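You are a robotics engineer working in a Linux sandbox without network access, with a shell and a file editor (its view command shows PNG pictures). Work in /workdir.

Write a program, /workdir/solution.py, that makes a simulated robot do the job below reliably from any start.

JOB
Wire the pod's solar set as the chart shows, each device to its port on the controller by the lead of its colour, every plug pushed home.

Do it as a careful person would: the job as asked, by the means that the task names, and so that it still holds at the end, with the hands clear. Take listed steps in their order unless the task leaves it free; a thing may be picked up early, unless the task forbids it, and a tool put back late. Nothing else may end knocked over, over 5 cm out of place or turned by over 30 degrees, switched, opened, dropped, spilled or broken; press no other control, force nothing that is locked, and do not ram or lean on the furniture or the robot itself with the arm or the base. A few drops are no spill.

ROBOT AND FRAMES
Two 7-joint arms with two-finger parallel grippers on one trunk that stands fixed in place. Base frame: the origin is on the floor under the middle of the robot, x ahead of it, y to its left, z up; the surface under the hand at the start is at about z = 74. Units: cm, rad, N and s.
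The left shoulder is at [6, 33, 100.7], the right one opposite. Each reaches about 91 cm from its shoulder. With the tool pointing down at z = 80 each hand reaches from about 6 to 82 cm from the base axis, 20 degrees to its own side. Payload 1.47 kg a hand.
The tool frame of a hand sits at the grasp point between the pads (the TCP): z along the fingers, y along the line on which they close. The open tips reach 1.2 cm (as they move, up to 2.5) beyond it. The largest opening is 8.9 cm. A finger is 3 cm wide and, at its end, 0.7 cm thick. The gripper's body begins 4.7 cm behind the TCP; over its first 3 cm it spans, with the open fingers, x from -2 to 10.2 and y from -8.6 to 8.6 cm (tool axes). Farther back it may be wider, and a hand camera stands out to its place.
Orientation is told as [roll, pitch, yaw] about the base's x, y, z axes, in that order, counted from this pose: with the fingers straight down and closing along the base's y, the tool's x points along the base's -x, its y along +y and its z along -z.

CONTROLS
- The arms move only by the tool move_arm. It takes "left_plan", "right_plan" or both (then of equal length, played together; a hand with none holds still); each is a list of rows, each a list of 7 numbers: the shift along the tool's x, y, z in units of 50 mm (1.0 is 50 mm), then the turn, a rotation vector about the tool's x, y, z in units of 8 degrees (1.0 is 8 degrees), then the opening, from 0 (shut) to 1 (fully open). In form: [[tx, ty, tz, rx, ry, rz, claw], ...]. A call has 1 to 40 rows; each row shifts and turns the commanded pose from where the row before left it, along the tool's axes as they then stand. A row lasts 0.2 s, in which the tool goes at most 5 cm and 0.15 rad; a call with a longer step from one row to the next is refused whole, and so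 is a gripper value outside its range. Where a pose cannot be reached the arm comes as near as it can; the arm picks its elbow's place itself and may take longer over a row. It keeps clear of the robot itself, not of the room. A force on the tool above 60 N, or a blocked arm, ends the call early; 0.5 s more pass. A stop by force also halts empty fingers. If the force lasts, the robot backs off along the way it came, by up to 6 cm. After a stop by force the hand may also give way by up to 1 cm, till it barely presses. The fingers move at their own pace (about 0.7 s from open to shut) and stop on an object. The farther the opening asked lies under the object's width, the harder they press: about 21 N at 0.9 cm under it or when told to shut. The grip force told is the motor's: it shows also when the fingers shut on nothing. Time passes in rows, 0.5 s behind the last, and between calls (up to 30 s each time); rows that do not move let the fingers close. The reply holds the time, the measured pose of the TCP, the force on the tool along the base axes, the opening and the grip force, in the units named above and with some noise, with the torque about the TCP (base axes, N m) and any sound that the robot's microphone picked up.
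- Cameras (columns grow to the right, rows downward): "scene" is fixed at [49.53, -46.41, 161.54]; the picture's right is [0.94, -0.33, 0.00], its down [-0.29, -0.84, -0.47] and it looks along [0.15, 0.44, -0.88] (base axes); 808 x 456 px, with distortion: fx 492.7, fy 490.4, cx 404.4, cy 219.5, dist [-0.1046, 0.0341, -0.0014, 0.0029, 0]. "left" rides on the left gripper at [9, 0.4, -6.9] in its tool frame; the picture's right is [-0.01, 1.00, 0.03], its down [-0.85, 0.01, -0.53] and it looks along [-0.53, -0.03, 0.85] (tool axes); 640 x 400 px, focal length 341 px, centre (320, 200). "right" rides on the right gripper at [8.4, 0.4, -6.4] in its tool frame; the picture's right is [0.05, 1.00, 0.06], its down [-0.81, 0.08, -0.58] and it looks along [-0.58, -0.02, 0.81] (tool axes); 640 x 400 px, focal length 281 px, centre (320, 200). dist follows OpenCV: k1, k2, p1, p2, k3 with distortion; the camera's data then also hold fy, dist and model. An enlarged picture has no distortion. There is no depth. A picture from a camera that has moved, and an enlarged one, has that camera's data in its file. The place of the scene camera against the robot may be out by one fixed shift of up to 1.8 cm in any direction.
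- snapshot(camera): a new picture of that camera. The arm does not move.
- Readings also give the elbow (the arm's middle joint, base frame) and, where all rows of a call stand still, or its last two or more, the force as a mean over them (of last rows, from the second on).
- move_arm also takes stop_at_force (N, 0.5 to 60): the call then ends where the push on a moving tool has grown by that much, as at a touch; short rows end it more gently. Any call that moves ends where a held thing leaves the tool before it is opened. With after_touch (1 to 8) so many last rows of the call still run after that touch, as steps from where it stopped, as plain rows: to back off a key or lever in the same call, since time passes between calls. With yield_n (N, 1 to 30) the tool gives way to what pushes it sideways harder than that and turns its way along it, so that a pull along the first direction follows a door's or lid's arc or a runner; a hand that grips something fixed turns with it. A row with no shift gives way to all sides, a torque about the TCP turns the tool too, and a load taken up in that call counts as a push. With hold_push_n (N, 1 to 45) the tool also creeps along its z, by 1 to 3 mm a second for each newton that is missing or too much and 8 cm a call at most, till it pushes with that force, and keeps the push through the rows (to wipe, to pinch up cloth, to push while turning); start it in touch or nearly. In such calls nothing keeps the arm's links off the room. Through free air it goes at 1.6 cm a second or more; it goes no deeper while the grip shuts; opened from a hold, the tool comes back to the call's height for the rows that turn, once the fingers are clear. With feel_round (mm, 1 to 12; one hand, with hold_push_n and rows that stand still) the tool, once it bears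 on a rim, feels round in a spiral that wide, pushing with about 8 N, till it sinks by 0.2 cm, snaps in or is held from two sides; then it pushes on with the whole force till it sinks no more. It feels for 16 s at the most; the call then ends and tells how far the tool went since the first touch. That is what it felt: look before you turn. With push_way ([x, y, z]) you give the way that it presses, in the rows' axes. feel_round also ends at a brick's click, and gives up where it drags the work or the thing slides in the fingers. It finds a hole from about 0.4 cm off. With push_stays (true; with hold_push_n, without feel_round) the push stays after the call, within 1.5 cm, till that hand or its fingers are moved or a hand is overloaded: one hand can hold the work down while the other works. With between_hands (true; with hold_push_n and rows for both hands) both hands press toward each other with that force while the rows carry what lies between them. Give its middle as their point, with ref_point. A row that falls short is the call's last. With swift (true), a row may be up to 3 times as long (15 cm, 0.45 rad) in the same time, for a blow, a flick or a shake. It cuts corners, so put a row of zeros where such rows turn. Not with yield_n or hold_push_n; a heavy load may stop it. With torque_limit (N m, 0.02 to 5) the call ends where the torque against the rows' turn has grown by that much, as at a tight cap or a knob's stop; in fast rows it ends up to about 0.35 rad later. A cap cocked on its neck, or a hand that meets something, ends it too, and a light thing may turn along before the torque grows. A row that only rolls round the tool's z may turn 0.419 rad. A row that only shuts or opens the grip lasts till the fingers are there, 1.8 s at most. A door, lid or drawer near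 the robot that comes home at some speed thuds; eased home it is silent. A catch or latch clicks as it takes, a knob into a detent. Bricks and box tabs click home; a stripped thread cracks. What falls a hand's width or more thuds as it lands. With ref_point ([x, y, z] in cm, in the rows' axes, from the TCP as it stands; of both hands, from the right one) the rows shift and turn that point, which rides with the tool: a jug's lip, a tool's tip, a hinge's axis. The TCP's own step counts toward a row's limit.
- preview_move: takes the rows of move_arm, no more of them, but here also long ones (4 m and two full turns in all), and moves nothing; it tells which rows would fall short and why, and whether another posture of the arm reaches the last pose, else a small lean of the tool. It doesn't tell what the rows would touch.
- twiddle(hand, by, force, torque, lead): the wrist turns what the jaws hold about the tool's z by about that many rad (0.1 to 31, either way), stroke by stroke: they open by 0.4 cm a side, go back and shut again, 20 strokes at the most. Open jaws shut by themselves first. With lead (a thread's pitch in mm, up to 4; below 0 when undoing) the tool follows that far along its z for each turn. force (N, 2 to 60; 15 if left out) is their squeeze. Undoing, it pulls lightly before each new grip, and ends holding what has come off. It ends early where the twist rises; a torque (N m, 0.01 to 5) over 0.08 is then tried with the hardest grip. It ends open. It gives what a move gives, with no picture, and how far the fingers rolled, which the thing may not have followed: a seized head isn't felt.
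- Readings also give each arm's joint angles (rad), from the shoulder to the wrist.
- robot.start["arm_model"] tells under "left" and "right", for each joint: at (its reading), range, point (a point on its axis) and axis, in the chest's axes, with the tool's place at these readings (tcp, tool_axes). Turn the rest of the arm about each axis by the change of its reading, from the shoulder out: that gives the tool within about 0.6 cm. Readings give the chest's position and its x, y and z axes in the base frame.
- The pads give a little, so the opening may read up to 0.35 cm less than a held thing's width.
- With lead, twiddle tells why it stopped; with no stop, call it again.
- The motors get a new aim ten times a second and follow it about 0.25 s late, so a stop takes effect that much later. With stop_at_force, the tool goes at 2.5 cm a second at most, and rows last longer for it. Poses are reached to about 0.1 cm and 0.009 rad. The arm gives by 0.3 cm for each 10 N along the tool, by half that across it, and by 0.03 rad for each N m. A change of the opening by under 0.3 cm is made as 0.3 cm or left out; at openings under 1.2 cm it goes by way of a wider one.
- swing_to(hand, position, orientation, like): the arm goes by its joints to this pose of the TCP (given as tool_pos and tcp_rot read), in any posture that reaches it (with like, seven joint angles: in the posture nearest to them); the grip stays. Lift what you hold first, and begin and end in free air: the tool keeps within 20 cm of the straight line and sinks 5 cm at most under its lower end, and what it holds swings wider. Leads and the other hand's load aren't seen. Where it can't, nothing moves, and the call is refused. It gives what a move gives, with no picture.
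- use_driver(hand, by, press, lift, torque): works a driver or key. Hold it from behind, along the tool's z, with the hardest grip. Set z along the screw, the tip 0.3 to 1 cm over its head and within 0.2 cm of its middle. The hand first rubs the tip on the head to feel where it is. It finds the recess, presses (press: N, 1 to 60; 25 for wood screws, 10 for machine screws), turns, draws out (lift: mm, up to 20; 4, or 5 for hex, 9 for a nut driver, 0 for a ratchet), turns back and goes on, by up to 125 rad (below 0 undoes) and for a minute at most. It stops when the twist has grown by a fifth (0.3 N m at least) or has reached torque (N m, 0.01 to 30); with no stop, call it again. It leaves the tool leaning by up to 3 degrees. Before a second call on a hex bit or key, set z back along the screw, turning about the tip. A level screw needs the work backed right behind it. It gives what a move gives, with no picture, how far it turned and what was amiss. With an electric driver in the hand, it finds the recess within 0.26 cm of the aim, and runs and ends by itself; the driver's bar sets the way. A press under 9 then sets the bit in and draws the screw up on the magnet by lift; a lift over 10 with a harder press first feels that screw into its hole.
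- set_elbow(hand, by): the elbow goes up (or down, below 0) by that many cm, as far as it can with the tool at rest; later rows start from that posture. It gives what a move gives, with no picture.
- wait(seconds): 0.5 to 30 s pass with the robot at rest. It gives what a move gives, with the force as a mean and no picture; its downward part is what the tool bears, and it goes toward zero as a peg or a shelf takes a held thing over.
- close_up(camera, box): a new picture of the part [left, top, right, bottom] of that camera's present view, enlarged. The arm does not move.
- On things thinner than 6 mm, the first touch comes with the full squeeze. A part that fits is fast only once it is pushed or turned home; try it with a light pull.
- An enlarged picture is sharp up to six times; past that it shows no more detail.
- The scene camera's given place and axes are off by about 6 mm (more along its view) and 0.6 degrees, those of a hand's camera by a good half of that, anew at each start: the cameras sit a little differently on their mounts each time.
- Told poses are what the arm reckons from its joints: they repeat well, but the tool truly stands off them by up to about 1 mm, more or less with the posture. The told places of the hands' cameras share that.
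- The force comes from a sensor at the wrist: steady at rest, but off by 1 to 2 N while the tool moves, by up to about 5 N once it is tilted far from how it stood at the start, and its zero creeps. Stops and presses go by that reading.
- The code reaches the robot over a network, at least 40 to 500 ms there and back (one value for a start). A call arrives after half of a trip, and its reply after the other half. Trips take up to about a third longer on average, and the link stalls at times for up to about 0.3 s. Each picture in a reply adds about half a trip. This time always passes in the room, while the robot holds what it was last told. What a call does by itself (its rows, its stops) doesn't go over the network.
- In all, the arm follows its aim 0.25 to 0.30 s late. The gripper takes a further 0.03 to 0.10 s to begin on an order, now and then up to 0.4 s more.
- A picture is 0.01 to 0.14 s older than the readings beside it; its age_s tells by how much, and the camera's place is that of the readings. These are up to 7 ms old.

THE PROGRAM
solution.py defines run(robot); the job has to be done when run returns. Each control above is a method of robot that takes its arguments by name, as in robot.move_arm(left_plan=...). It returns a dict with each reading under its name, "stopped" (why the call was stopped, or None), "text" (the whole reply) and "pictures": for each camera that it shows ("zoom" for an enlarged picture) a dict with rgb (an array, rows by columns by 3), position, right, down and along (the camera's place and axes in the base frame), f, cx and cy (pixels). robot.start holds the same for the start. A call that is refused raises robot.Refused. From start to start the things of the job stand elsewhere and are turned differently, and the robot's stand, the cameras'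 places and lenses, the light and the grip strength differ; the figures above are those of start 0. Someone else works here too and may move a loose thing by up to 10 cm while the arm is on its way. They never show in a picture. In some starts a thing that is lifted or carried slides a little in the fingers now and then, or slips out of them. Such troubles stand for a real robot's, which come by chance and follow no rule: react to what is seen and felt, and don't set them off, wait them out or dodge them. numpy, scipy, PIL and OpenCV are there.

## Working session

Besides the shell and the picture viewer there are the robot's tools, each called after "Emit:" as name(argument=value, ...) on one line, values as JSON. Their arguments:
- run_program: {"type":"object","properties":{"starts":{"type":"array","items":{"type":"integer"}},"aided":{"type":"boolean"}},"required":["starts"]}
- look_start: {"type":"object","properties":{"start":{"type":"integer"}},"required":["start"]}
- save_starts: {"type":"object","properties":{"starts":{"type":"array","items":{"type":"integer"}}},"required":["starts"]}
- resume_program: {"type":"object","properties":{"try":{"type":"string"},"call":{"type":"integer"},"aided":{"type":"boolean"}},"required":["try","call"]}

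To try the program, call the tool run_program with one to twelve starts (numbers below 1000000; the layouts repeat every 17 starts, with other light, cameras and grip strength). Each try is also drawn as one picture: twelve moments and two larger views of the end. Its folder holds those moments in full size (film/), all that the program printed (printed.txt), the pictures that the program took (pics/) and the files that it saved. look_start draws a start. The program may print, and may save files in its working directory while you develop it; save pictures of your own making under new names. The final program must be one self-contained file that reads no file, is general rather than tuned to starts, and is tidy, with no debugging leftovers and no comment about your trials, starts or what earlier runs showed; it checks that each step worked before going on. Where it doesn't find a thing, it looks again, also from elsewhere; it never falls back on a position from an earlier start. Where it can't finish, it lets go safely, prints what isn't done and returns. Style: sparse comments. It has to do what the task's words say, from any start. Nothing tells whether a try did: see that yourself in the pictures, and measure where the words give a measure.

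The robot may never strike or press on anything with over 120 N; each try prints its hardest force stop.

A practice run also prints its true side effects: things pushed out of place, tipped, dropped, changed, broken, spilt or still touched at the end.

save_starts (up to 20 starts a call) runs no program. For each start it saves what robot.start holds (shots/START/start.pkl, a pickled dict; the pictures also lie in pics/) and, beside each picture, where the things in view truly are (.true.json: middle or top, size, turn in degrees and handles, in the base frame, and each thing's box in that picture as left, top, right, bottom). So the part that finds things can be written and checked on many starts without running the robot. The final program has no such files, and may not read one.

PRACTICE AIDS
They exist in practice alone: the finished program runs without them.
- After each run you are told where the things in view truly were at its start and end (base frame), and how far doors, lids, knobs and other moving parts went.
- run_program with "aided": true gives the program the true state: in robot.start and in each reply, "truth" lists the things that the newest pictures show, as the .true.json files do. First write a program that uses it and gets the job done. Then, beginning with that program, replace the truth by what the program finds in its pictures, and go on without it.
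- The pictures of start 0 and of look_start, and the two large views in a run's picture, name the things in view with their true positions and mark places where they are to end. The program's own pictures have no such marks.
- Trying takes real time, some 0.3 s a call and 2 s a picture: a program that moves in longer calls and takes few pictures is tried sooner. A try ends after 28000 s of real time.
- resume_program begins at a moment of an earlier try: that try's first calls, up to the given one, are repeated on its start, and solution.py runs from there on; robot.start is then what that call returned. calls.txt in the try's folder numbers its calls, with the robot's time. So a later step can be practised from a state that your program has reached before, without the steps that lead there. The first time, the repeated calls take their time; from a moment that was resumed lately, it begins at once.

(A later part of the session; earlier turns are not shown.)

View /workdir/v/a.png

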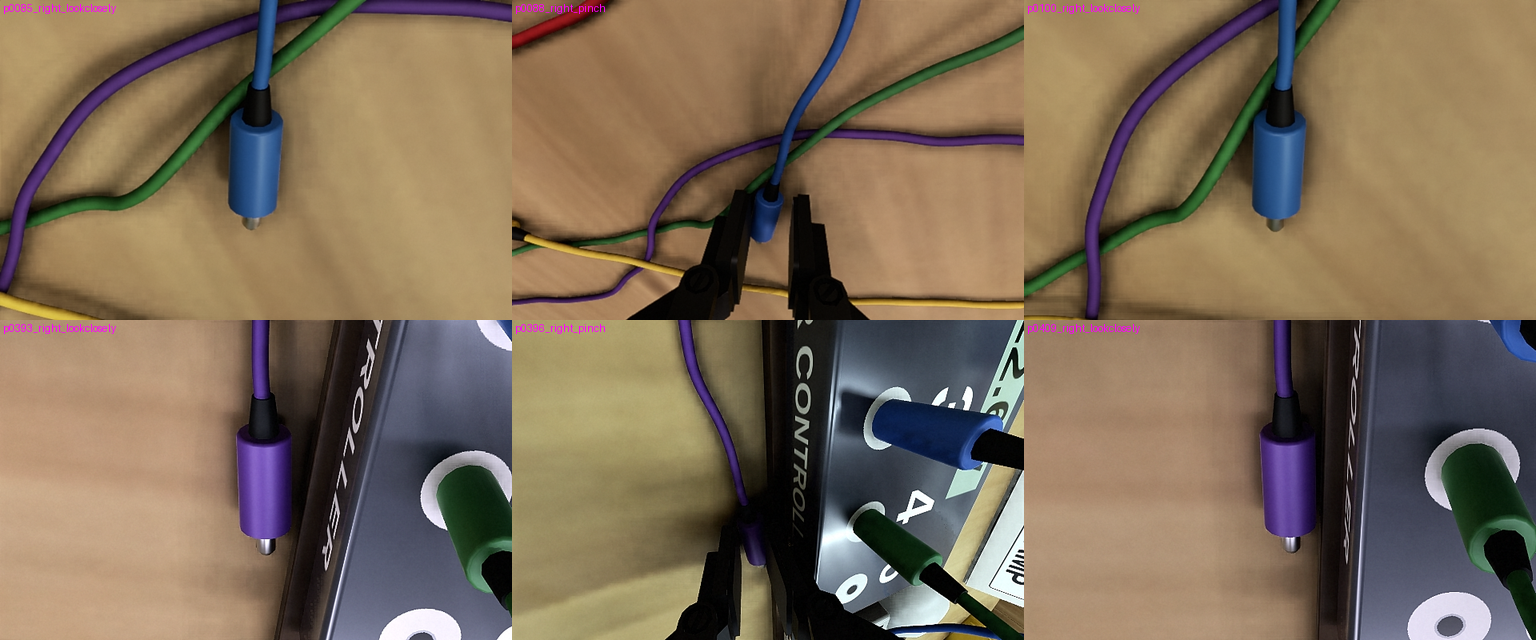

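Emit:
run_program(starts=[119,120,121,122,123,125,128,129,130,131,132,134])

```text
start 119: the program ran to its end; ended at 1235 s after 762 calls; force stops 0; side effects: none; picture: runs/019_start119/film.png
truly, at the start (base frame, cm): yellow lead middle [47.7, -6.0, 74.5]; yellow plug middle [58.5, 11.2, 75.1], turned 148.0 degrees; yellow plug middle [55.0, -24.7, 75.1], turned -105.0 degrees; red lead middle [62.9, 15.3, 74.3]; red plug middle [66.7, 37.6, 74.7], turned -19.0 degrees; red plug middle [64.4, -7.6, 74.7], turned 176.0 degrees; purple lead middle [39.7, -1.0, 74.5]; purple plug middle [44.4, 17.8, 74.7], turned 122.0 degrees; purple plug middle [47.8, -22.4, 74.7], turned -157.0 degrees; blue lead middle [59.0, -10.2, 74.3]; blue plug middle [64.8, 13.0, 74.7], turned -15.0 degrees; blue plug middle [53.2, -33.4, 74.7], turned 164.0 degrees; green lead middle [58.4, 12.2, 74.3]; green plug middle [61.7, 35.9, 74.7], turned 11.0 degrees; green plug middle [55.6, -11.6, 74.7], turned -3.0 degrees; water bottle middle [41.4, -46.5, 84.0], turned -101.0 degrees
truly, at the end (base frame, cm): yellow lead middle [70.7, 18.0, 80.2]; yellow plug middle [71.9, 36.2, 79.2], turned 12.0 degrees; yellow plug middle [69.1, 4.5, 79.2], turned 11.0 degrees; red lead middle [72.7, 9.7, 81.7]; red plug middle [70.5, 20.8, 79.2], turned 11.0 degrees; red plug middle [69.5, 8.5, 79.2], turned 140.0 degrees; purple lead middle [75.2, -13.6, 81.9]; purple plug middle [68.3, -7.7, 79.2], turned 95.0 degrees; purple plug middle [67.7, -17.1, 79.2], turned 78.0 degrees; blue lead middle [74.3, -14.4, 83.9]; blue plug middle [68.9, 0.3, 79.2], turned -32.0 degrees; blue plug middle [66.9, -26.7, 79.2], turned 157.0 degrees; green lead middle [68.7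, -19.7, 81.7]; green plug middle [68.6, -3.6, 79.2], turned 11.0 degrees; green plug middle [66.2, -36.5, 79.2], turned 153.0 degrees; water bottle middle [41.4, -46.5, 84.0], turned -101.0 degrees
Setback: something lies under the fingers
Setback: something lies under the fingers
Setback: the plug sits badly in the fingers
All five leads are wired.

start 120: the program ran to its end; ended at 840 s after 548 calls; force stops 0; side effects: none; picture: runs/019_start120/film.png
truly, at the start (base frame, cm): yellow lead middle [49.6, -8.1, 73.4]; yellow plug middle [48.4, 15.3, 73.7], turned 174.0 degrees; yellow plug middle [46.4, -31.3, 73.7], turned -18.0 degrees; red lead middle [59.6, 18.3, 73.3]; red plug middle [54.0, 41.4, 73.7], turned 18.0 degrees; red plug middle [62.5, -5.4, 73.7], turned -180.0 degrees; purple lead middle [45.3, 1.2, 73.3]; purple plug middle [44.1, 25.0, 73.7], turned 177.0 degrees; purple plug middle [43.7, -22.5, 73.7], turned 22.0 degrees; blue lead middle [58.3, -6.3, 73.4]; blue plug middle [56.5, 15.8, 73.7], turned -33.0 degrees; blue plug middle [60.2, -28.1, 73.7], turned -39.0 degrees; green lead middle [52.1, 13.7, 73.3]; green plug middle [48.4, 37.1, 73.7], turned -7.0 degrees; green plug middle [55.4, -9.9, 73.7], turned 166.0 degrees; fudge box middle [34.5, -50.4, 80.5], turned 170.0 degrees
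truly, at the end (base frame, cm): yellow lead middle [72.0, 23.8, 83.2]; yellow plug middle [66.2, 39.3, 78.2], turned 22.0 degrees; yellow plug middle [66.8, 7.5, 78.2], turned -162.0 degrees; red lead middle [68.8, 14.7, 81.6]; red plug middle [66.5, 23.8, 78.2], turned 18.0 degrees; red plug middle [66.6, 11.6, 78.2], turned -151.0 degrees; purple lead middle [75.3, -10.0, 81.0]; purple plug middle [67.0, -5.0, 78.2], turned -31.0 degrees; purple plug middle [67.4, -14.2, 78.2], turned 176.0 degrees; blue lead middle [73.5, -9.9, 83.2]; blue plug middle [66.8, 3.3, 78.2], turned 16.0 degrees; blue plug middle [67.5, -23.9, 78.2], turned 164.0 degrees; green lead middle [72.3, -17.0, 83.4]; green plug middle [66.9, -0.8, 78.2], turned 33.0 degrees; green plug middle [67.8, -33.6, 78.2], turned 157.0 degrees; fudge box middle [34.5, -50.4, 80.5], turned 170.0 degrees
truly, parts that move: electrical kit case lid turns from 0 (shut) to 105 (open) degrees: -0 at the start, -0 to -0 on the way, -0 at the end
All five leads are wired.

start 121: the program ran to its end; ended at 831 s after 491 calls; force stops 0; side effects: none; picture: runs/019_start121/film.png
truly, at the start (base frame, cm): yellow lead middle [41.5, -9.7, 74.7]; yellow plug middle [44.5, 12.5, 74.9], turned -39.0 degrees; yellow plug middle [47.4, -32.5, 74.9], turned -160.0 degrees; red lead middle [62.8, 10.9, 74.5]; red plug middle [65.9, 34.7, 74.9], turned 171.0 degrees; red plug middle [60.1, -12.8, 74.9], turned -8.0 degrees; purple lead middle [45.3, -2.3, 74.5]; purple plug middle [48.3, 21.4, 74.9], turned 66.0 degrees; purple plug middle [42.3, -26.1, 74.9], turned 14.0 degrees; blue lead middle [52.3, -9.8, 74.5]; blue plug middle [56.0, 13.6, 74.9], turned 7.0 degrees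; blue plug middle [54.6, -33.1, 74.9], turned -165.0 degrees; green lead middle [58.9, 3.5, 74.5]; green plug middle [58.6, 27.5, 74.9], turned 172.0 degrees; green plug middle [59.4, -20.4, 74.9], turned 7.0 degrees; chutney jar middle [41.9, 38.8, 79.0], turned -125.0 degrees
truly, at the end (base frame, cm): yellow lead middle [74.2, 15.4, 84.5]; yellow plug middle [70.5, 31.6, 79.4], turned 27.0 degrees; yellow plug middle [67.0, -0.1, 79.4], turned 167.0 degrees; red lead middle [72.5, 10.2, 81.0]; red plug middle [67.4, 4.0, 79.4], turned 135.0 degrees; red plug middle [68.9, 16.2, 79.4], turned -170.0 degrees; purple lead middle [73.4, -17.7, 81.4]; purple plug middle [65.8, -12.4, 79.4], turned -48.0 degrees; purple plug middle [65.0, -21.6, 79.4], turned 169.0 degrees; blue lead middle [71.3, -19.5, 84.1]; blue plug middle [66.6, -4.2, 79.4], turned -39.0 degrees; blue plug middle [63.8, -31.2, 79.4], turned 150.0 degrees; green lead middle [69.4, -25.3, 84.0]; green plug middle [66.2, -8.3, 79.4], turned 6.0 degrees; green plug middle [62.9, -41.0, 79.4], turned 145.0 degrees; chutney jar middle [41.9, 38.8, 79.0], turned -125.0 degrees
All five leads are wired.

start 122: the program ran to its end; ended at 1039 s after 674 calls; force stops 0; side effects: none; picture: runs/019_start122/film.png
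truly, at the start (base frame, cm): yellow lead middle [41.5, -10.8, 73.6]; yellow plug middle [54.7, 8.4, 73.9], turned -52.0 degrees; yellow plug middle [40.3, -31.7, 73.8], turned -132.0 degrees; red lead middle [63.0, 5.7, 73.5]; red plug middle [63.3, 29.6, 73.8], turned 12.0 degrees; red plug middle [63.5, -18.2, 74.2], turned 18.0 degrees; purple lead middle [49.5, -1.1, 73.6]; purple plug middle [51.5, 20.4, 73.8], turned -36.0 degrees; purple plug middle [46.5, -22.7, 73.8], turned 148.0 degrees; blue lead middle [62.7, -22.7, 73.5]; blue plug middle [55.9, -1.1, 73.8], turned 47.0 degrees; blue plug middle [63.1, -46.6, 73.8], turned 179.0 degrees; green lead middle [52.6, -7.3, 73.7]; green plug middle [54.5, 15.8, 73.8], turned 160.0 degrees; green plug middle [57.3, -30.5, 73.8], turned 16.0 degrees; baked bean tin middle [37.1, -51.0, 78.6], turned 50.0 degrees
truly, at the end (base frame, cm): yellow lead middle [71.9, 12.9, 83.3]; yellow plug middle [67.8, 29.0, 78.4], turned 26.0 degrees; yellow plug middle [67.5, -2.8, 78.4], turned -158.0 degrees; red lead middle [68.6, 6.9, 79.0]; red plug middle [67.7, 13.5, 78.4], turned -1.0 degrees; red plug middle [67.5, 1.5, 78.4], turned -118.0 degrees; purple lead middle [69.2, -15.4, 82.3]; purple plug middle [67.5, -15.4, 78.4], turned 4.0 degrees; purple plug middle [67.5, -24.5, 78.4], turned 160.0 degrees; blue lead middle [71.5, -23.4, 79.5]; blue plug middle [67.4, -34.2, 78.4], turned -16.0 degrees; blue plug middle [67.5, -7.0, 78.4], turned 45.0 degrees; green lead middle [69.3, -27.0, 80.6]; green plug middle [67.5, -11.2, 78.4], turned -22.0 degrees; green plug middle [67.4, -44.0, 78.4], turned -170.0 degrees; baked bean tin middle [37.1, -51.0, 78.6], turned 50.0 degrees
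All five leads are wired.

start 123: the program ran to its end; ended at 912 s after 570 calls; force stops 0; side effects: none; picture: runs/019_start123/film.png
truly, at the start (base frame, cm): yellow lead middle [52.4, -0.5, 74.4]; yellow plug middle [52.4, 23.3, 74.7], turned 176.0 degrees; yellow plug middle [47.0, -23.0, 74.7], turned -33.0 degrees; red lead middle [66.3, 14.3, 74.3]; red plug middle [64.5, 38.1, 74.7], turned 23.0 degrees; red plug middle [66.7, -9.7, 74.7], turned 175.0 degrees; purple lead middle [55.8, 14.3, 74.4]; purple plug middle [61.1, 36.3, 74.7], turned -39.0 degrees; purple plug middle [46.2, -7.2, 74.7], turned 157.0 degrees; blue lead middle [62.9, -1.4, 74.4]; blue plug middle [55.7, 20.7, 74.7], turned 34.0 degrees; blue plug middle [58.4, -22.6, 74.7], turned -60.0 degrees; green lead middle [59.9, 4.8, 74.3]; green plug middle [64.9, 28.0, 74.7], turned 172.0 degrees; green plug middle [59.4, -18.9, 74.7], turned 4.0 degrees
truly, at the end (base frame, cm): yellow lead middle [78.5, 20.0, 84.5]; yellow plug middle [75.3, 36.5, 79.3], turned 7.0 degrees; yellow plug middle [72.5, 4.9, 79.3], turned -142.0 degrees; red lead middle [76.7, 12.0, 82.4]; red plug middle [74.0, 21.1, 79.3], turned 17.0 degrees; red plug middle [72.7, 9.3, 79.3], turned -167.0 degrees; purple lead middle [78.0, -15.2, 80.1]; purple plug middle [71.3, -7.8, 79.3], turned -143.0 degrees; purple plug middle [70.6, -16.7, 79.3], turned 156.0 degrees; blue lead middle [77.2, -13.0, 84.1]; blue plug middle [72.1, 0.7, 79.3], turned 6.0 degrees; blue plug middle [69.7, -26.4, 79.3], turned 171.0 degrees; green lead middle [75.3, -20.5, 84.5]; green plug middle [71.7, -3.6, 79.3], turned 3.0 degrees; green plug middle [68.9, -36.2, 79.3], turned 156.0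 degrees; tea caddy middle [54.3, 58.5, 81.0], turned -127.0 degrees
truly, parts that move: electrical kit case lid turns from 0 (shut) to 105 (open) degrees: -0 at the start, -0 to -0 on the way, -0 at the end
All five leads are wired.

start 125: the program ran to its end; ended at 951 s after 578 calls; force stops 0; side effects: none; picture: runs/019_start125/film.png
truly, at the start (base frame, cm): yellow lead middle [47.6, -8.1, 74.4]; yellow plug middle [45.6, 15.9, 74.8], turned 23.0 degrees; yellow plug middle [49.6, -32.0, 74.8], turned 17.0 degrees; red lead middle [51.0, -4.0, 74.5]; red plug middle [62.8, 16.7, 74.8], turned 138.0 degrees; red plug middle [41.1, -25.8, 74.8], turned -25.0 degrees; purple lead middle [61.1, 8.5, 74.4]; purple plug middle [60.3, 32.2, 74.8], turned 12.0 degrees; purple plug middle [61.8, -15.5, 74.8], turned -176.0 degrees; blue lead middle [59.0, -14.8, 74.5]; blue plug middle [59.1, 9.3, 74.8], turned 178.0 degrees; blue plug middle [60.5, -38.8, 74.8], turned 3.0 degrees; green lead middle [50.3, -0.1, 74.6]; green plug middle [49.1, 23.7, 74.8], turned -166.0 degrees; green plug middle [53.0, -23.8, 74.8], turned 10.0 degrees; firewood log middle [43.2, -53.6, 86.1], turned 124.0 degrees
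truly, at the end (base frame, cm): yellow lead middle [72.0, 10.3, 85.4]; yellow plug middle [68.8, 26.6, 79.6], turned 17.0 degrees; yellow plug middle [66.7, -4.9, 79.6], turned -159.0 degrees; red lead middle [75.5, 3.7, 84.1]; red plug middle [67.8, 11.2, 79.6], turned 1.0 degrees; red plug middle [67.0, -0.5, 79.6], turned -138.0 degrees; purple lead middle [73.1, -21.0, 81.2]; purple plug middle [65.9, -18.0, 79.6], turned -37.0 degrees; purple plug middle [65.4, -26.7, 79.6], turned 156.0 degrees; blue lead middle [70.3, -25.4, 82.2]; blue plug middle [64.8, -36.4, 79.6], turned -31.0 degrees; blue plug middle [66.5, -9.3, 79.6], turned 4.0 degrees; green lead middle [69.6, -30.9, 81.7]; green plug middle [66.2, -13.7, 79.6], turned -23.0 degrees; green plug middle [64.1, -46.2, 79.6], turned 143.0 degrees; firewood log middle [43.2, -53.6, 86.1], turned 124.0 degrees
Setback: the fingers closed on nothing
All five leads are wired.

start 128: the program ran to its end; ended at 1043 s after 548 calls; force stops 0; side effects: none; picture: runs/019_start128/film.png
truly, at the start (base frame, cm): yellow lead middle [44.1, 2.8, 73.5]; yellow plug middle [54.1, 22.0, 73.8], turned 123.0 degrees; yellow plug middle [46.0, -20.1, 73.8], turned 13.0 degrees; red lead middle [57.4, 7.1, 73.5]; red plug middle [56.6, 30.8, 73.8], turned 173.0 degrees; red plug middle [61.0, -16.5, 73.8], turned 9.0 degrees; purple lead middle [44.3, 11.1, 73.4]; purple plug middle [42.6, 34.8, 73.8], turned 3.0 degrees; purple plug middle [46.9, -12.6, 73.8], turned 7.0 degrees; blue lead middle [53.4, -16.8, 73.4]; blue plug middle [52.8, 5.0, 73.8], turned -33.0 degrees; blue plug middle [56.1, -38.8, 73.8], turned -21.0 degrees; green lead middle [58.7, -5.2, 73.5]; green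 plug middle [59.7, 18.3, 73.8], turned 5.0 degrees; green plug middle [60.7, -28.9, 73.8], turned 3.0 degrees
truly, at the end (base frame, cm): yellow lead middle [69.5, 22.9, 83.1]; yellow plug middle [63.6, 37.9, 78.3], turned 27.0 degrees; yellow plug middle [64.5, 6.1, 78.3], turned -175.0 degrees; red lead middle [72.0, 16.0, 84.6]; red plug middle [64.1, 22.4, 78.3], turned 20.0 degrees; red plug middle [64.4, 10.2, 78.3], turned -171.0 degrees; purple lead middle [73.3, -10.4, 82.6]; purple plug middle [64.9, -6.4, 78.3], turned -27.0 degrees; purple plug middle [65.3, -15.6, 78.3], turned 174.0 degrees; blue lead middle [71.5, -11.7, 83.1]; blue plug middle [64.7, 1.9, 78.3], turned -2.0 degrees; blue plug middle [65.6, -25.3, 78.3], turned 163.0 degrees; green lead middle [70.6, -19.0, 82.6]; green plug middle [64.8, -2.3, 78.3], turned 13.0 degrees; green plug middle [66.0, -35.1, 78.3], turned 156.0 degrees
All five leads are wired.

start 129: the program ran to its end; ended at 895 s after 569 calls; force stops 0; side effects: none; picture: runs/019_start129/film.png
truly, at the start (base frame, cm): yellow lead middle [44.8, -8.5, 73.5]; yellow plug middle [42.0, 14.4, 73.9], turned 173.0 degrees; yellow plug middle [48.7, -31.2, 73.9], turned -11.0 degrees; red lead middle [60.3, 16.0, 73.8]; red plug middle [61.3, 39.9, 73.9], turned 180.0 degrees; red plug middle [63.4, -7.5, 74.1], turned 8.0 degrees; purple lead middle [53.7, 9.3, 73.5]; purple plug middle [56.6, 31.9, 73.9], turned -171.0 degrees; purple plug middle [59.0, -11.7, 73.9], turned 41.0 degrees; blue lead middle [60.7, -6.8, 73.6]; blue plug middle [62.9, 17.0, 73.9], turned -13.0 degrees; blue plug middle [59.4, -30.8, 73.9], turned 174.0 degrees; green lead middle [62.2, 7.4,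 73.5]; green plug middle [62.7, 31.3, 73.9], turned 173.0 degrees; green plug middle [63.2, -16.5, 73.9], turned 0.0 degrees; firewood log middle [44.0, -50.8, 85.2], turned 48.0 degrees
truly, at the end (base frame, cm): yellow lead middle [72.6, 22.6, 83.8]; yellow plug middle [67.3, 37.8, 78.5], turned 21.0 degrees; yellow plug middle [67.4, 6.1, 78.6], turned -153.0 degrees; red lead middle [69.5, 12.7, 81.8]; red plug middle [67.4, 22.3, 78.5], turned 6.0 degrees; red plug middle [67.4, 10.4, 78.5], turned -171.0 degrees; purple lead middle [75.4, -10.7, 80.6]; purple plug middle [67.4, -6.8, 78.6], turned -31.0 degrees; purple plug middle [67.6, -15.7, 78.5], turned 171.0 degrees; blue lead middle [73.9, -12.6, 83.3]; blue plug middle [67.4, 1.8, 78.6], turned -27.0 degrees; blue plug middle [67.6, -25.4, 78.6], turned 152.0 degrees; green lead middle [72.6, -19.2, 83.6]; green plug middle [67.4, -2.5, 78.6], turned 8.0 degrees; green plug middle [67.7, -35.2, 78.5], turned 164.0 degrees; firewood log middle [44.0, -50.8, 85.2], turned 48.0 degrees
truly, parts that move: electrical kit case lid turns from 0 (shut) to 105 (open) degrees: -0 at the start, -0 to -0 on the way, -0 at the end
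All five leads are wired.

start 130: the program ran to its end; ended at 888 s after 524 calls; force stops 0; side effects: none; picture: runs/019_start130/film.png
truly, at the start (base frame, cm): yellow lead middle [53.4, -13.4, 74.2]; yellow plug middle [47.5, 8.9, 74.3], turned 3.0 degrees; yellow plug middle [60.8, -35.5, 74.3], turned -172.0 degrees; red lead middle [61.0, 5.1, 74.0]; red plug middle [57.1, 28.7, 74.3], turned 25.0 degrees; red plug middle [64.9, -18.5, 74.3], turned 23.0 degrees; purple lead middle [53.0, -3.9, 74.0]; purple plug middle [49.1, 18.3, 74.3], turned -144.0 degrees; purple plug middle [48.8, -27.2, 74.3], turned -7.0 degrees; blue lead middle [63.6, -19.7, 74.0]; blue plug middle [60.3, 3.6, 74.3], turned 5.0 degrees; blue plug middle [62.0, -42.1, 74.3], turned 109.0 degrees; green lead middle [55.0, -10.8, 74.1]; green plug middle [57.8, 12.8, 74.3], turned 175.0 degrees; green plug middle [55.7, -33.7, 74.3], turned 14.0 degrees; firewood log middle [49.0, 47.7, 85.7], turned 170.0 degrees
truly, at the end (base frame, cm): yellow lead middle [75.3, 15.0, 83.9]; yellow plug middle [69.4, 30.5, 78.8], turned 48.0 degrees; yellow plug middle [71.1, -1.4, 78.8], turned 168.0 degrees; red lead middle [73.2, 8.1, 81.2]; red plug middle [70.3, 15.0, 78.8], turned 11.0 degrees; red plug middle [70.9, 2.7, 78.8], turned -110.0 degrees; purple lead middle [79.8, -17.6, 80.3]; purple plug middle [71.7, -13.7, 78.8], turned -9.0 degrees; purple plug middle [72.6, -22.9, 78.8], turned 170.0 degrees; blue lead middle [78.1, -18.9, 82.1]; blue plug middle [71.3, -5.5, 78.8], turned -24.0 degrees; blue plug middle [73.0, -32.6, 78.9], turned 159.0 degrees; green lead middle [77.5, -25.9, 83.4]; green plug middle [71.6, -9.6, 78.8], turned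 9.0 degrees; green plug middle [73.7, -42.4, 78.8], turned 157.0 degrees; firewood log middle [49.0, 47.7, 85.7], turned 170.0 degrees
All five leads are wired.

start 131: the program ran to its end; ended at 976 s after 553 calls; force stops 0; side effects: none; picture: runs/019_start131/film.png
truly, at the start (base frame, cm): yellow lead middle [53.2, -18.8, 73.4]; yellow plug middle [54.5, 4.9, 73.7], turned 178.0 degrees; yellow plug middle [56.0, -41.6, 73.7], turned -153.0 degrees; red lead middle [59.6, 1.7, 73.4]; red plug middle [63.2, 25.0, 73.7], turned 29.0 degrees; red plug middle [62.6, -20.6, 73.7], turned -150.0 degrees; purple lead middle [46.4, 4.5, 73.4]; purple plug middle [43.3, 28.1, 73.7], turned -161.0 degrees; purple plug middle [49.7, -19.1, 73.7], turned 7.0 degrees; blue lead middle [56.6, -9.2, 73.4]; blue plug middle [55.2, 14.6, 73.7], turned -173.0 degrees; blue plug middle [58.2, -33.0, 73.7], turned 161.0 degrees; green lead middle [52.3, 1.2, 73.4]; green plug middle [59.4, 24.1, 73.7], turned 55.0 degrees; green plug middle [45.3, -21.6, 73.7], turned -12.0 degrees
truly, at the end (base frame, cm): yellow lead middle [75.2, 14.5, 83.0]; yellow plug middle [70.9, 30.9, 78.2], turned 29.0 degrees; yellow plug middle [68.6, -1.0, 78.2], turned 168.0 degrees; red lead middle [73.2, 8.5, 80.4]; red plug middle [69.9, 15.4, 78.2], turned 6.0 degrees; red plug middle [68.9, 3.1, 78.2], turned -100.0 degrees; purple lead middle [75.4, -17.7, 79.9]; purple plug middle [67.8, -13.1, 78.2], turned -33.0 degrees; purple plug middle [67.4, -22.5, 78.2], turned 166.0 degrees; blue lead middle [74.0, -19.8, 82.5]; blue plug middle [68.4, -5.0, 78.1], turned -46.0 degrees; blue plug middle [66.7, -32.2, 78.1], turned 157.0 degrees; green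 lead middle [72.0, -26.0, 82.8]; green plug middle [68.1, -9.1, 78.2], turned 25.0 degrees; green plug middle [66.2, -42.0, 78.1], turned 148.0 degrees; tea caddy middle [40.9, 49.3, 80.1], turned 13.0 degrees
All five leads are wired.

start 132: the program ran to its end; ended at 894 s after 554 calls; force stops 0; side effects: none; picture: runs/019_start132/film.png
truly, at the start (base frame, cm): yellow lead middle [60.1, -14.7, 74.7]; yellow plug middle [68.5, 7.3, 75.0], turned -22.0 degrees; yellow plug middle [59.9, -36.6, 75.0], turned -147.0 degrees; red lead middle [66.4, -6.5, 74.6]; red plug middle [67.2, 17.4, 75.0], turned 7.0 degrees; red plug middle [65.7, -30.5, 75.0], turned 10.0 degrees; purple lead middle [59.9, 1.5, 74.7]; purple plug middle [62.9, 24.5, 75.0], turned 174.0 degrees; purple plug middle [47.8, -16.8, 75.0], turned -62.0 degrees; blue lead middle [66.7, -28.0, 74.6]; blue plug middle [68.1, -4.1, 75.0], turned 159.0 degrees; blue plug middle [65.2, -51.9, 75.0], turned 43.0 degrees; green lead middle [56.6, -5.6, 74.6]; green plug middle [55.4, 18.1, 75.0], turned 28.0 degrees; green plug middle [52.8, -28.8, 75.0], turned -18.0 degrees; tea caddy middle [53.5, 46.1, 81.3], turned -173.0 degrees
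truly, at the end (base frame, cm): yellow lead middle [77.5, 10.3, 84.6]; yellow plug middle [74.0, 26.6, 79.4], turned 8.0 degrees; yellow plug middle [72.4, -5.3, 79.4], turned -130.0 degrees; red lead middle [74.2, 3.8, 80.0]; red plug middle [73.3, 11.1, 79.4], turned -1.0 degrees; red plug middle [72.6, -1.2, 79.5], turned -122.0 degrees; purple lead middle [79.1, -21.5, 80.3]; purple plug middle [71.8, -17.5, 79.4], turned -36.0 degrees; purple plug middle [71.5, -26.8, 79.4], turned 162.0 degrees; blue lead middle [77.6, -23.5, 82.3]; blue plug middle [72.2, -9.4, 79.4], turned -33.0 degrees; blue plug middle [70.9, -36.5, 79.4], turned 161.0 degrees; green lead middle [76.2, -30.8, 83.7]; green plug middle [72.0, -13.4, 79.4], turned -30.0 degrees; green plug middle [70.6, -46.3, 79.4], turned 151.0 degrees; tea caddy middle [53.5, 46.1, 81.3], turned -173.0 degrees
truly, parts that move: electrical kit case lid turns from 0 (shut) to 105 (open) degrees: -0 at the start, -0 to -0 on the way, -0 at the end
Setback: the fingers closed on nothing
All five leads are wired.

start 134: the program ran to its end; ended at 866 s after 499 calls; force stops 0; side effects: none; picture: runs/019_start134/film.png
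truly, at the start (base frame, cm): yellow lead middle [54.0, -16.9, 75.0]; yellow plug middle [51.9, 6.8, 75.3], turned -1.0 degrees; yellow plug middle [60.9, -39.6, 75.3], turned -157.0 degrees; red lead middle [59.0, -0.9, 75.0]; red plug middle [54.5, 22.4, 75.3], turned -166.0 degrees; red plug middle [61.3, -24.7, 75.3], turned 168.0 degrees; purple lead middle [41.8, -10.1, 75.0]; purple plug middle [48.3, 11.6, 75.3], turned -20.0 degrees; purple plug middle [46.5, -32.3, 75.3], turned -168.0 degrees; blue lead middle [51.4, -18.5, 75.0]; blue plug middle [49.2, 5.3, 75.3], turned 166.0 degrees; blue plug middle [53.6, -42.4, 75.3], turned 60.0 degrees; green lead middle [51.1, -16.0, 75.2]; green plug middle [55.5, 7.4, 75.3], turned 163.0 degrees; green plug middle [47.6, -39.6, 75.3], turned -15.0 degrees; poncho box middle [49.1, 43.2, 83.7], turned -170.0 degrees
truly, at the end (base frame, cm): yellow lead middle [73.3, 6.1, 85.5]; yellow plug middle [70.3, 22.6, 79.8], turned 11.0 degrees; yellow plug middle [68.3, -9.3, 79.8], turned -131.0 degrees; red lead middle [77.1, -0.4, 84.1]; red plug middle [69.4, 7.1, 79.8], turned 3.0 degrees; red plug middle [68.6, -5.2, 79.8], turned -148.0 degrees; purple lead middle [75.1, -26.9, 81.1]; purple plug middle [67.6, -21.5, 79.8], turned -41.0 degrees; purple plug middle [67.3, -30.8, 79.8], turned 157.0 degrees; blue lead middle [73.7, -27.2, 83.2]; blue plug middle [68.1, -13.4, 79.8], turned -13.0 degrees; blue plug middle [66.6, -40.5, 79.8], turned 147.0 degrees; green lead middle [71.7, -34.6, 84.1]; green plug middle [67.9, -17.5, 79.8], turned 23.0 degrees; green plug middle [66.1, -50.3, 79.8], turned 144.0 degrees; poncho box middle [49.1, 43.2, 83.7], turned -170.0 degrees
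Setback: the right hand can't reach there
Setback: the right hand can't reach there
Setback: the right hand can't reach there
All five leads are wired.
```

```bash
cd /workdir && ./st 019; cat runs/019_*/log.txt | grep '  >' | sed -E 's/^\[[0-9]+\] +> //; s/[0-9.]+/N/g' | sort | uniq -c | sort -rn | cut -c1-220 | head
```

```text
start119 snap 11 pop 1 other[pop ] tug 8 sweep 2 contacts 11 rock 2 doubt 2 left 0 | 1.00/0.10 1.00/0.05 0.88/-0.04 1.00/-0.00 1.00/0.19 1.00/-0.01 0.98/0.10 1.00/0.04 0.97/0.05 1.00/-0.08 
start120 snap 10 pop 0 other[] tug 3 sweep 0 contacts 12 rock 0 doubt 0 left 0 | 1.00/0.11 1.00/-0.02 1.00/-0.03 1.00/-0.04 1.00/0.03 1.00/0.01 1.00/-0.00 1.00/-0.07 1.00/0.05 1.00/0.04 
start121 snap 10 pop 0 other[] tug 0 sweep 0 contacts 10 rock 0 doubt 0 left 0 | 1.00/0.03 1.00/-0.02 0.98/0.02 1.00/0.02 0.98/-0.01 1.00/0.01 1.00/-0.02 1.00/-0.04 1.00/0.00 1.00/-0.02 
start122 snap 12 pop 2 other[pop pop ] tug 4 sweep 0 contacts 12 rock 0 doubt 0 left 0 | 1.00/-0.04 0.84/-0.08 0.98/-0.11 1.00/-0.11 0.91/-0.11 1.00/0.02 1.00/-0.03 1.00/-0.04 0.98/0.09 1.00/-0.02 
start123 snap 10 pop 0 other[] tug 5 sweep 0 contacts 10 rock 0 doubt 0 left 0 | 1.00/0.09 1.00/-0.03 0.95/0.00 1.00/0.10 1.00/0.05 1.00/-0.06 1.00/0.06 1.00/0.02 1.00/0.11 1.00/0.00 
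start125 snap 10 pop 0 other[] tug 6 sweep 0 contacts 10 rock 0 doubt 0 left 0 | 1.00/0.06 1.00/-0.03 0.98/-0.03 1.00/-0.06 1.00/0.04 1.00/0.10 1.00/0.04 1.00/0.02 1.00/-0.01 0.98/0.03 
start128 snap 10 pop 0 other[] tug 4 sweep 0 contacts 10 rock 0 doubt 0 left 0 | 1.00/0.09 1.00/0.07 1.00/0.02 1.00/-0.02 1.00/-0.02 1.00/0.09 1.00/0.04 1.00/0.00 1.00/0.02 1.00/-0.00 
start129 snap 10 pop 0 other[] tug 3 sweep 0 contacts 10 rock 1 doubt 1 left 0 | 1.00/-0.03 1.00/0.08 1.00/0.06 1.00/-0.05 0.87/0.00 1.00/0.03 1.00/0.18 1.00/0.08 0.95/0.08 0.97/0.08 
start130 snap 10 pop 0 other[] tug 1 sweep 0 contacts 10 rock 0 doubt 0 left 0 | 1.00/-0.04 1.00/-0.01 1.00/-0.04 1.00/0.14 1.00/0.04 1.00/-0.01 1.00/0.01 1.00/0.01 1.00/0.15 1.00/0.14 
start131 snap 10 pop 0 other[] tug 4 sweep 0 contacts 10 rock 0 doubt 0 left 0 | 1.00/0.00 1.00/-0.08 0.98/-0.11 1.00/0.04 0.98/-0.07 1.00/-0.06 1.00/-0.11 1.00/-0.16 1.00/-0.02 1.00/-0.11 
start132 snap 10 pop 0 other[] tug 3 sweep 0 contacts 10 rock 1 doubt 0 left 1 | 1.00/0.02 1.00/-0.04 1.00/-0.04 1.00/0.06 1.00/-0.04 1.00/0.15 1.00/0.15 0.97/0.15 0.98/0.11 1.00/0.02 
start134 snap 10 pop 0 other[] tug 2 sweep 0 contacts 10 rock 0 doubt 0 left 0 | 1.00/-0.02 1.00/-0.00 0.98/0.05 0.98/-0.00 1.00/-0.03 1.00/-0.01 0.96/-0.02 0.93/-0.05 1.00/0.03 1.00/0.02 
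    123 heard: snap
     74 stopped in row N (right hand): the force on the tool changed by as much as was asked; the commanded pose now lies on the row's line, as far along as the tool got
     55 stopped in row N (left hand): the force on the tool changed by as much as was asked; the commanded pose now lies on the row's line, as far along as the tool got
      3 heard: pop
      1 stopped in row N (left hand): the held thing left the tool; the commanded pose is now the measured one
      1 stopped in row N (left hand): the arm was blocked; the commanded pose is now the measured one
```

```bash
cd /workdir && cp -r src src_019; K="CLOSE|PLAN|TUG|PINCH|SETBACK|DONE|ANEW|DOUBT|ROCK|TOUCH|pop" ./sm 019_start119 | cut -c1-100 | grep -v TOUCH; echo; K="HINT|LAND|ANEW|DONE|pop" ./sm 019_start122 | grep -B7 -A4 ANEW; echo;  K="HINT|CLOSE|PLAN|TUG|SETBACK|DONE" ./sm 019_start134 | grep -B4 -A4 SETBACK
```

```text
[54] CLOSE blue [53.08 -33.39 74.7 ] [-0.25 -0.97 -0.01] 0.97 front 13.1
[54] PLAN right 8 0
[91] DONE blue 8
[102] CLOSE blue [51.29 0.47 74.69] [-0.91 0.41 0.01] 0.98 front 17.5
[102] PLAN left 2 0
[136] DONE blue 2
[147] CLOSE yellow [58.57 11.52 74.99] [0.81 0.57 0.14] 0.93 front 11.1
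[147] PLAN left 5 crowded 0
[147] TUG [0. 0. 1.89] 1.9 roll 0.00 [-0.44 3.01 -0.27]
[149] PINCH [0. 0.01 0.05] [-0. 0. -0.]
[158] CLOSE yellow [58.12 14.49 75.02] [0.58 0.8 0.14] 0.96 front 11.7
[160] CLOSE yellow [58.17 14.52 75.03] [0.58 0.8 0.15] 0.93 front 11.7
[160] PLAN left 5 crowded 0
[160] TUG [0. 0. 1.85] 1.9 roll 0.00 [-0.11 2.52 -0.31]
[162] PINCH [0.01 0.03 0.02] [-0. 0. -0.]
[171] CLOSE yellow [57.77 17.09 74.78] [0.54 0.84 0.03] 0.98 front 12.3
[171] PLAN left 5 crowded 0
[173] SETBACK something lies under the fingers
[184] CLOSE yellow [57.78 17.07 74.78] [0.54 0.84 0.03] 0.99 front 12.3
[184] PLAN left 5 crowded 1
[184] TUG [-1. -0. 2.1] 1.9 roll 0.00 [1.68 1.88 -0.06]
[186] PINCH [0.08 -0.01 0.04] [-0. 0. -0.]
[195] CLOSE yellow [59.31 19.09 74.98] [0.47 0.87 0.1 ] 0.95 front 10.9
[195] PLAN left 5 crowded 1
[195] TUG [-1. -0. 1.9] 1.9 roll 0.00 [2.92 3.15 -0.26]
[197] PINCH [0. -0. 0.05] [-0. 0. -0.]
[206] CLOSE yellow [62.06 22.28 74.77] [0.45 0.9 0.02] 0.94 front 8.4
[206] PLAN left 5 crowded 1
[208] SETBACK something lies under the fingers
[219] CLOSE yellow [53.76 -23.12 74.86] [0.36 -0.93 -0.1 ] 0.90 front 13.2
[219] PLAN right 1 2
[219] TUG [1. -0. 2.02] 1.9 roll 0.00 [0.77 -2.43 -0.14]
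[221] PINCH [0.03 0.04 0.03] [-0. 0. -0.]
[230] CLOSE yellow [54.57 -25.67 74.7 ] [0.37 -0.93 0. ] 0.92 front 12.2
[230] PLAN right 1 2
[269] DONE yellow 1
[279] CLOSE yellow [50.12 -19.22 74.78] [-0.83 -0.56 -0.03] 0.92 front 17.1
[279] PLAN right 5 unchosen crowded 0
[279] TUG [-1.8 0. 2.1] 1.9 roll 0.00 [-4. 24.4 -0.06]
[281] PINCH [-0.03 -0.02 0.03] [-0. 0. -0.]
[293] CLOSE yellow [43.71 5.69 74.71] [-0.99 0.14 0.01] 0.93 front 25.4
[295] CLOSE yellow [43.64 5.66 74.7 ] [-0.99 0.13 0.02] 0.97 front 25.5
[295] PLAN left 5 0
[329] DONE yellow 5
[340] CLOSE green [55.44 -11.87 74.7 ] [-0.11 -0.99 -0.01] 0.94 front 12.4
[340] PLAN right 9 crowded 0
[340] TUG [0. 0. 2.17] 1.9 roll 0.00 [-2.6 0.23 0.01]
[342] PINCH [-0.07 0.01 0.04] [-0. 0. -0.]
[351] CLOSE green [52.78 -11.74 74.67] [-0.15 -0.99 -0.02] 0.95 front 15.1
[351] PLAN right 9 0
[386] DONE green 9
[396] CLOSE green [55.3 -0.54 74.66] [-0.66 0.75 -0.02] 0.99 front 13.4
[396] PLAN right 3 0
[429] DONE green 3
[440] CLOSE red [66.72 38.12 74.67] [0.4 0.92 0.02] 0.98 front 5.0
[440] PLAN left 6 crowded outlying 0
[440] TUG [-0. 0.01 2.2 ] 1.9 roll -0.28 [-3.95 -5.64 0.04]
[442] PINCH [0.03 0.01 0.13] [-0.35 0.03 -0. ]
[451] CLOSE red [62.73 32.72 74.62] [0.61 0.79 0.01] 0.99 front 8.6
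[453] CLOSE red [62.74 32.72 74.63] [0.61 0.79 0.01] 0.99 front 8.5
[453] PLAN left 6 0
[492] DONE red 6
[502] CLOSE red [50.25 -3.36 74.62] [-0.91 -0.42 0.01] 0.98 front 18.2
[502] PLAN left 0 0
[543] > heard: pop
[557] SETBACK the plug sits badly in the fingers
[566] CLOSE red [50.17 -3.59 74.61] [-0.4 -0.91 -0. ] 0.97 front 18.3
[566] PLAN left 0 1
[600] DONE red 0
[611] CLOSE purple [49.39 -22.18 74.65] [-0.59 -0.81 -0.01] 0.96 front 17.6
[611] PLAN right 7 0
[647] DONE purple 7
[657] CLOSE purple [50.65 4.67 74.67] [-0.71 0.7 -0. ] 0.99 front 18.4
[657] PLAN right 4 0
[690] DONE purple 4
[712] DOUBT 4
[729] ROCK
[734] DOUBT 6
[753] ROCK

[193] DONE yellow 5
[200] HINT yellow [49.57 -0.77 73.68] 0.76 0.89
[245] DONE yellow 1
[252] HINT green [54.5 16.02 73.68] 0.79 1.00
[253] HINT green [57.21 -30.11 73.68] 0.77 1.00
[260] LAND [55.46 -9.17 73.68]
[291] DONE green 9
[327] ANEW
[330] > heard: pop
[330] LAND [43.43 -14.87 73.68]
[359] DONE green 9
[377] HINT green [60.22 -20.96 73.68] 0.39 0.32
[396] ANEW
[399] > heard: pop
[399] LAND [43.43 -14.87 73.68]
[428] DONE green 9
[435] HINT green [50.84 -9.24 73.68] 0.81 0.99

[457] HINT purple [50.07 -2.11 75.32] 0.80 0.98
[460] CLOSE purple [49.94 -2.01 75.23] [-0.73 0.68 -0. ] 0.98 front 18.8
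[460] PLAN right 4 0
[491] DONE purple 4
[495] SETBACK the right hand can't reach there
[496] SETBACK the right hand can't reach there
[497] SETBACK the right hand can't reach there
```

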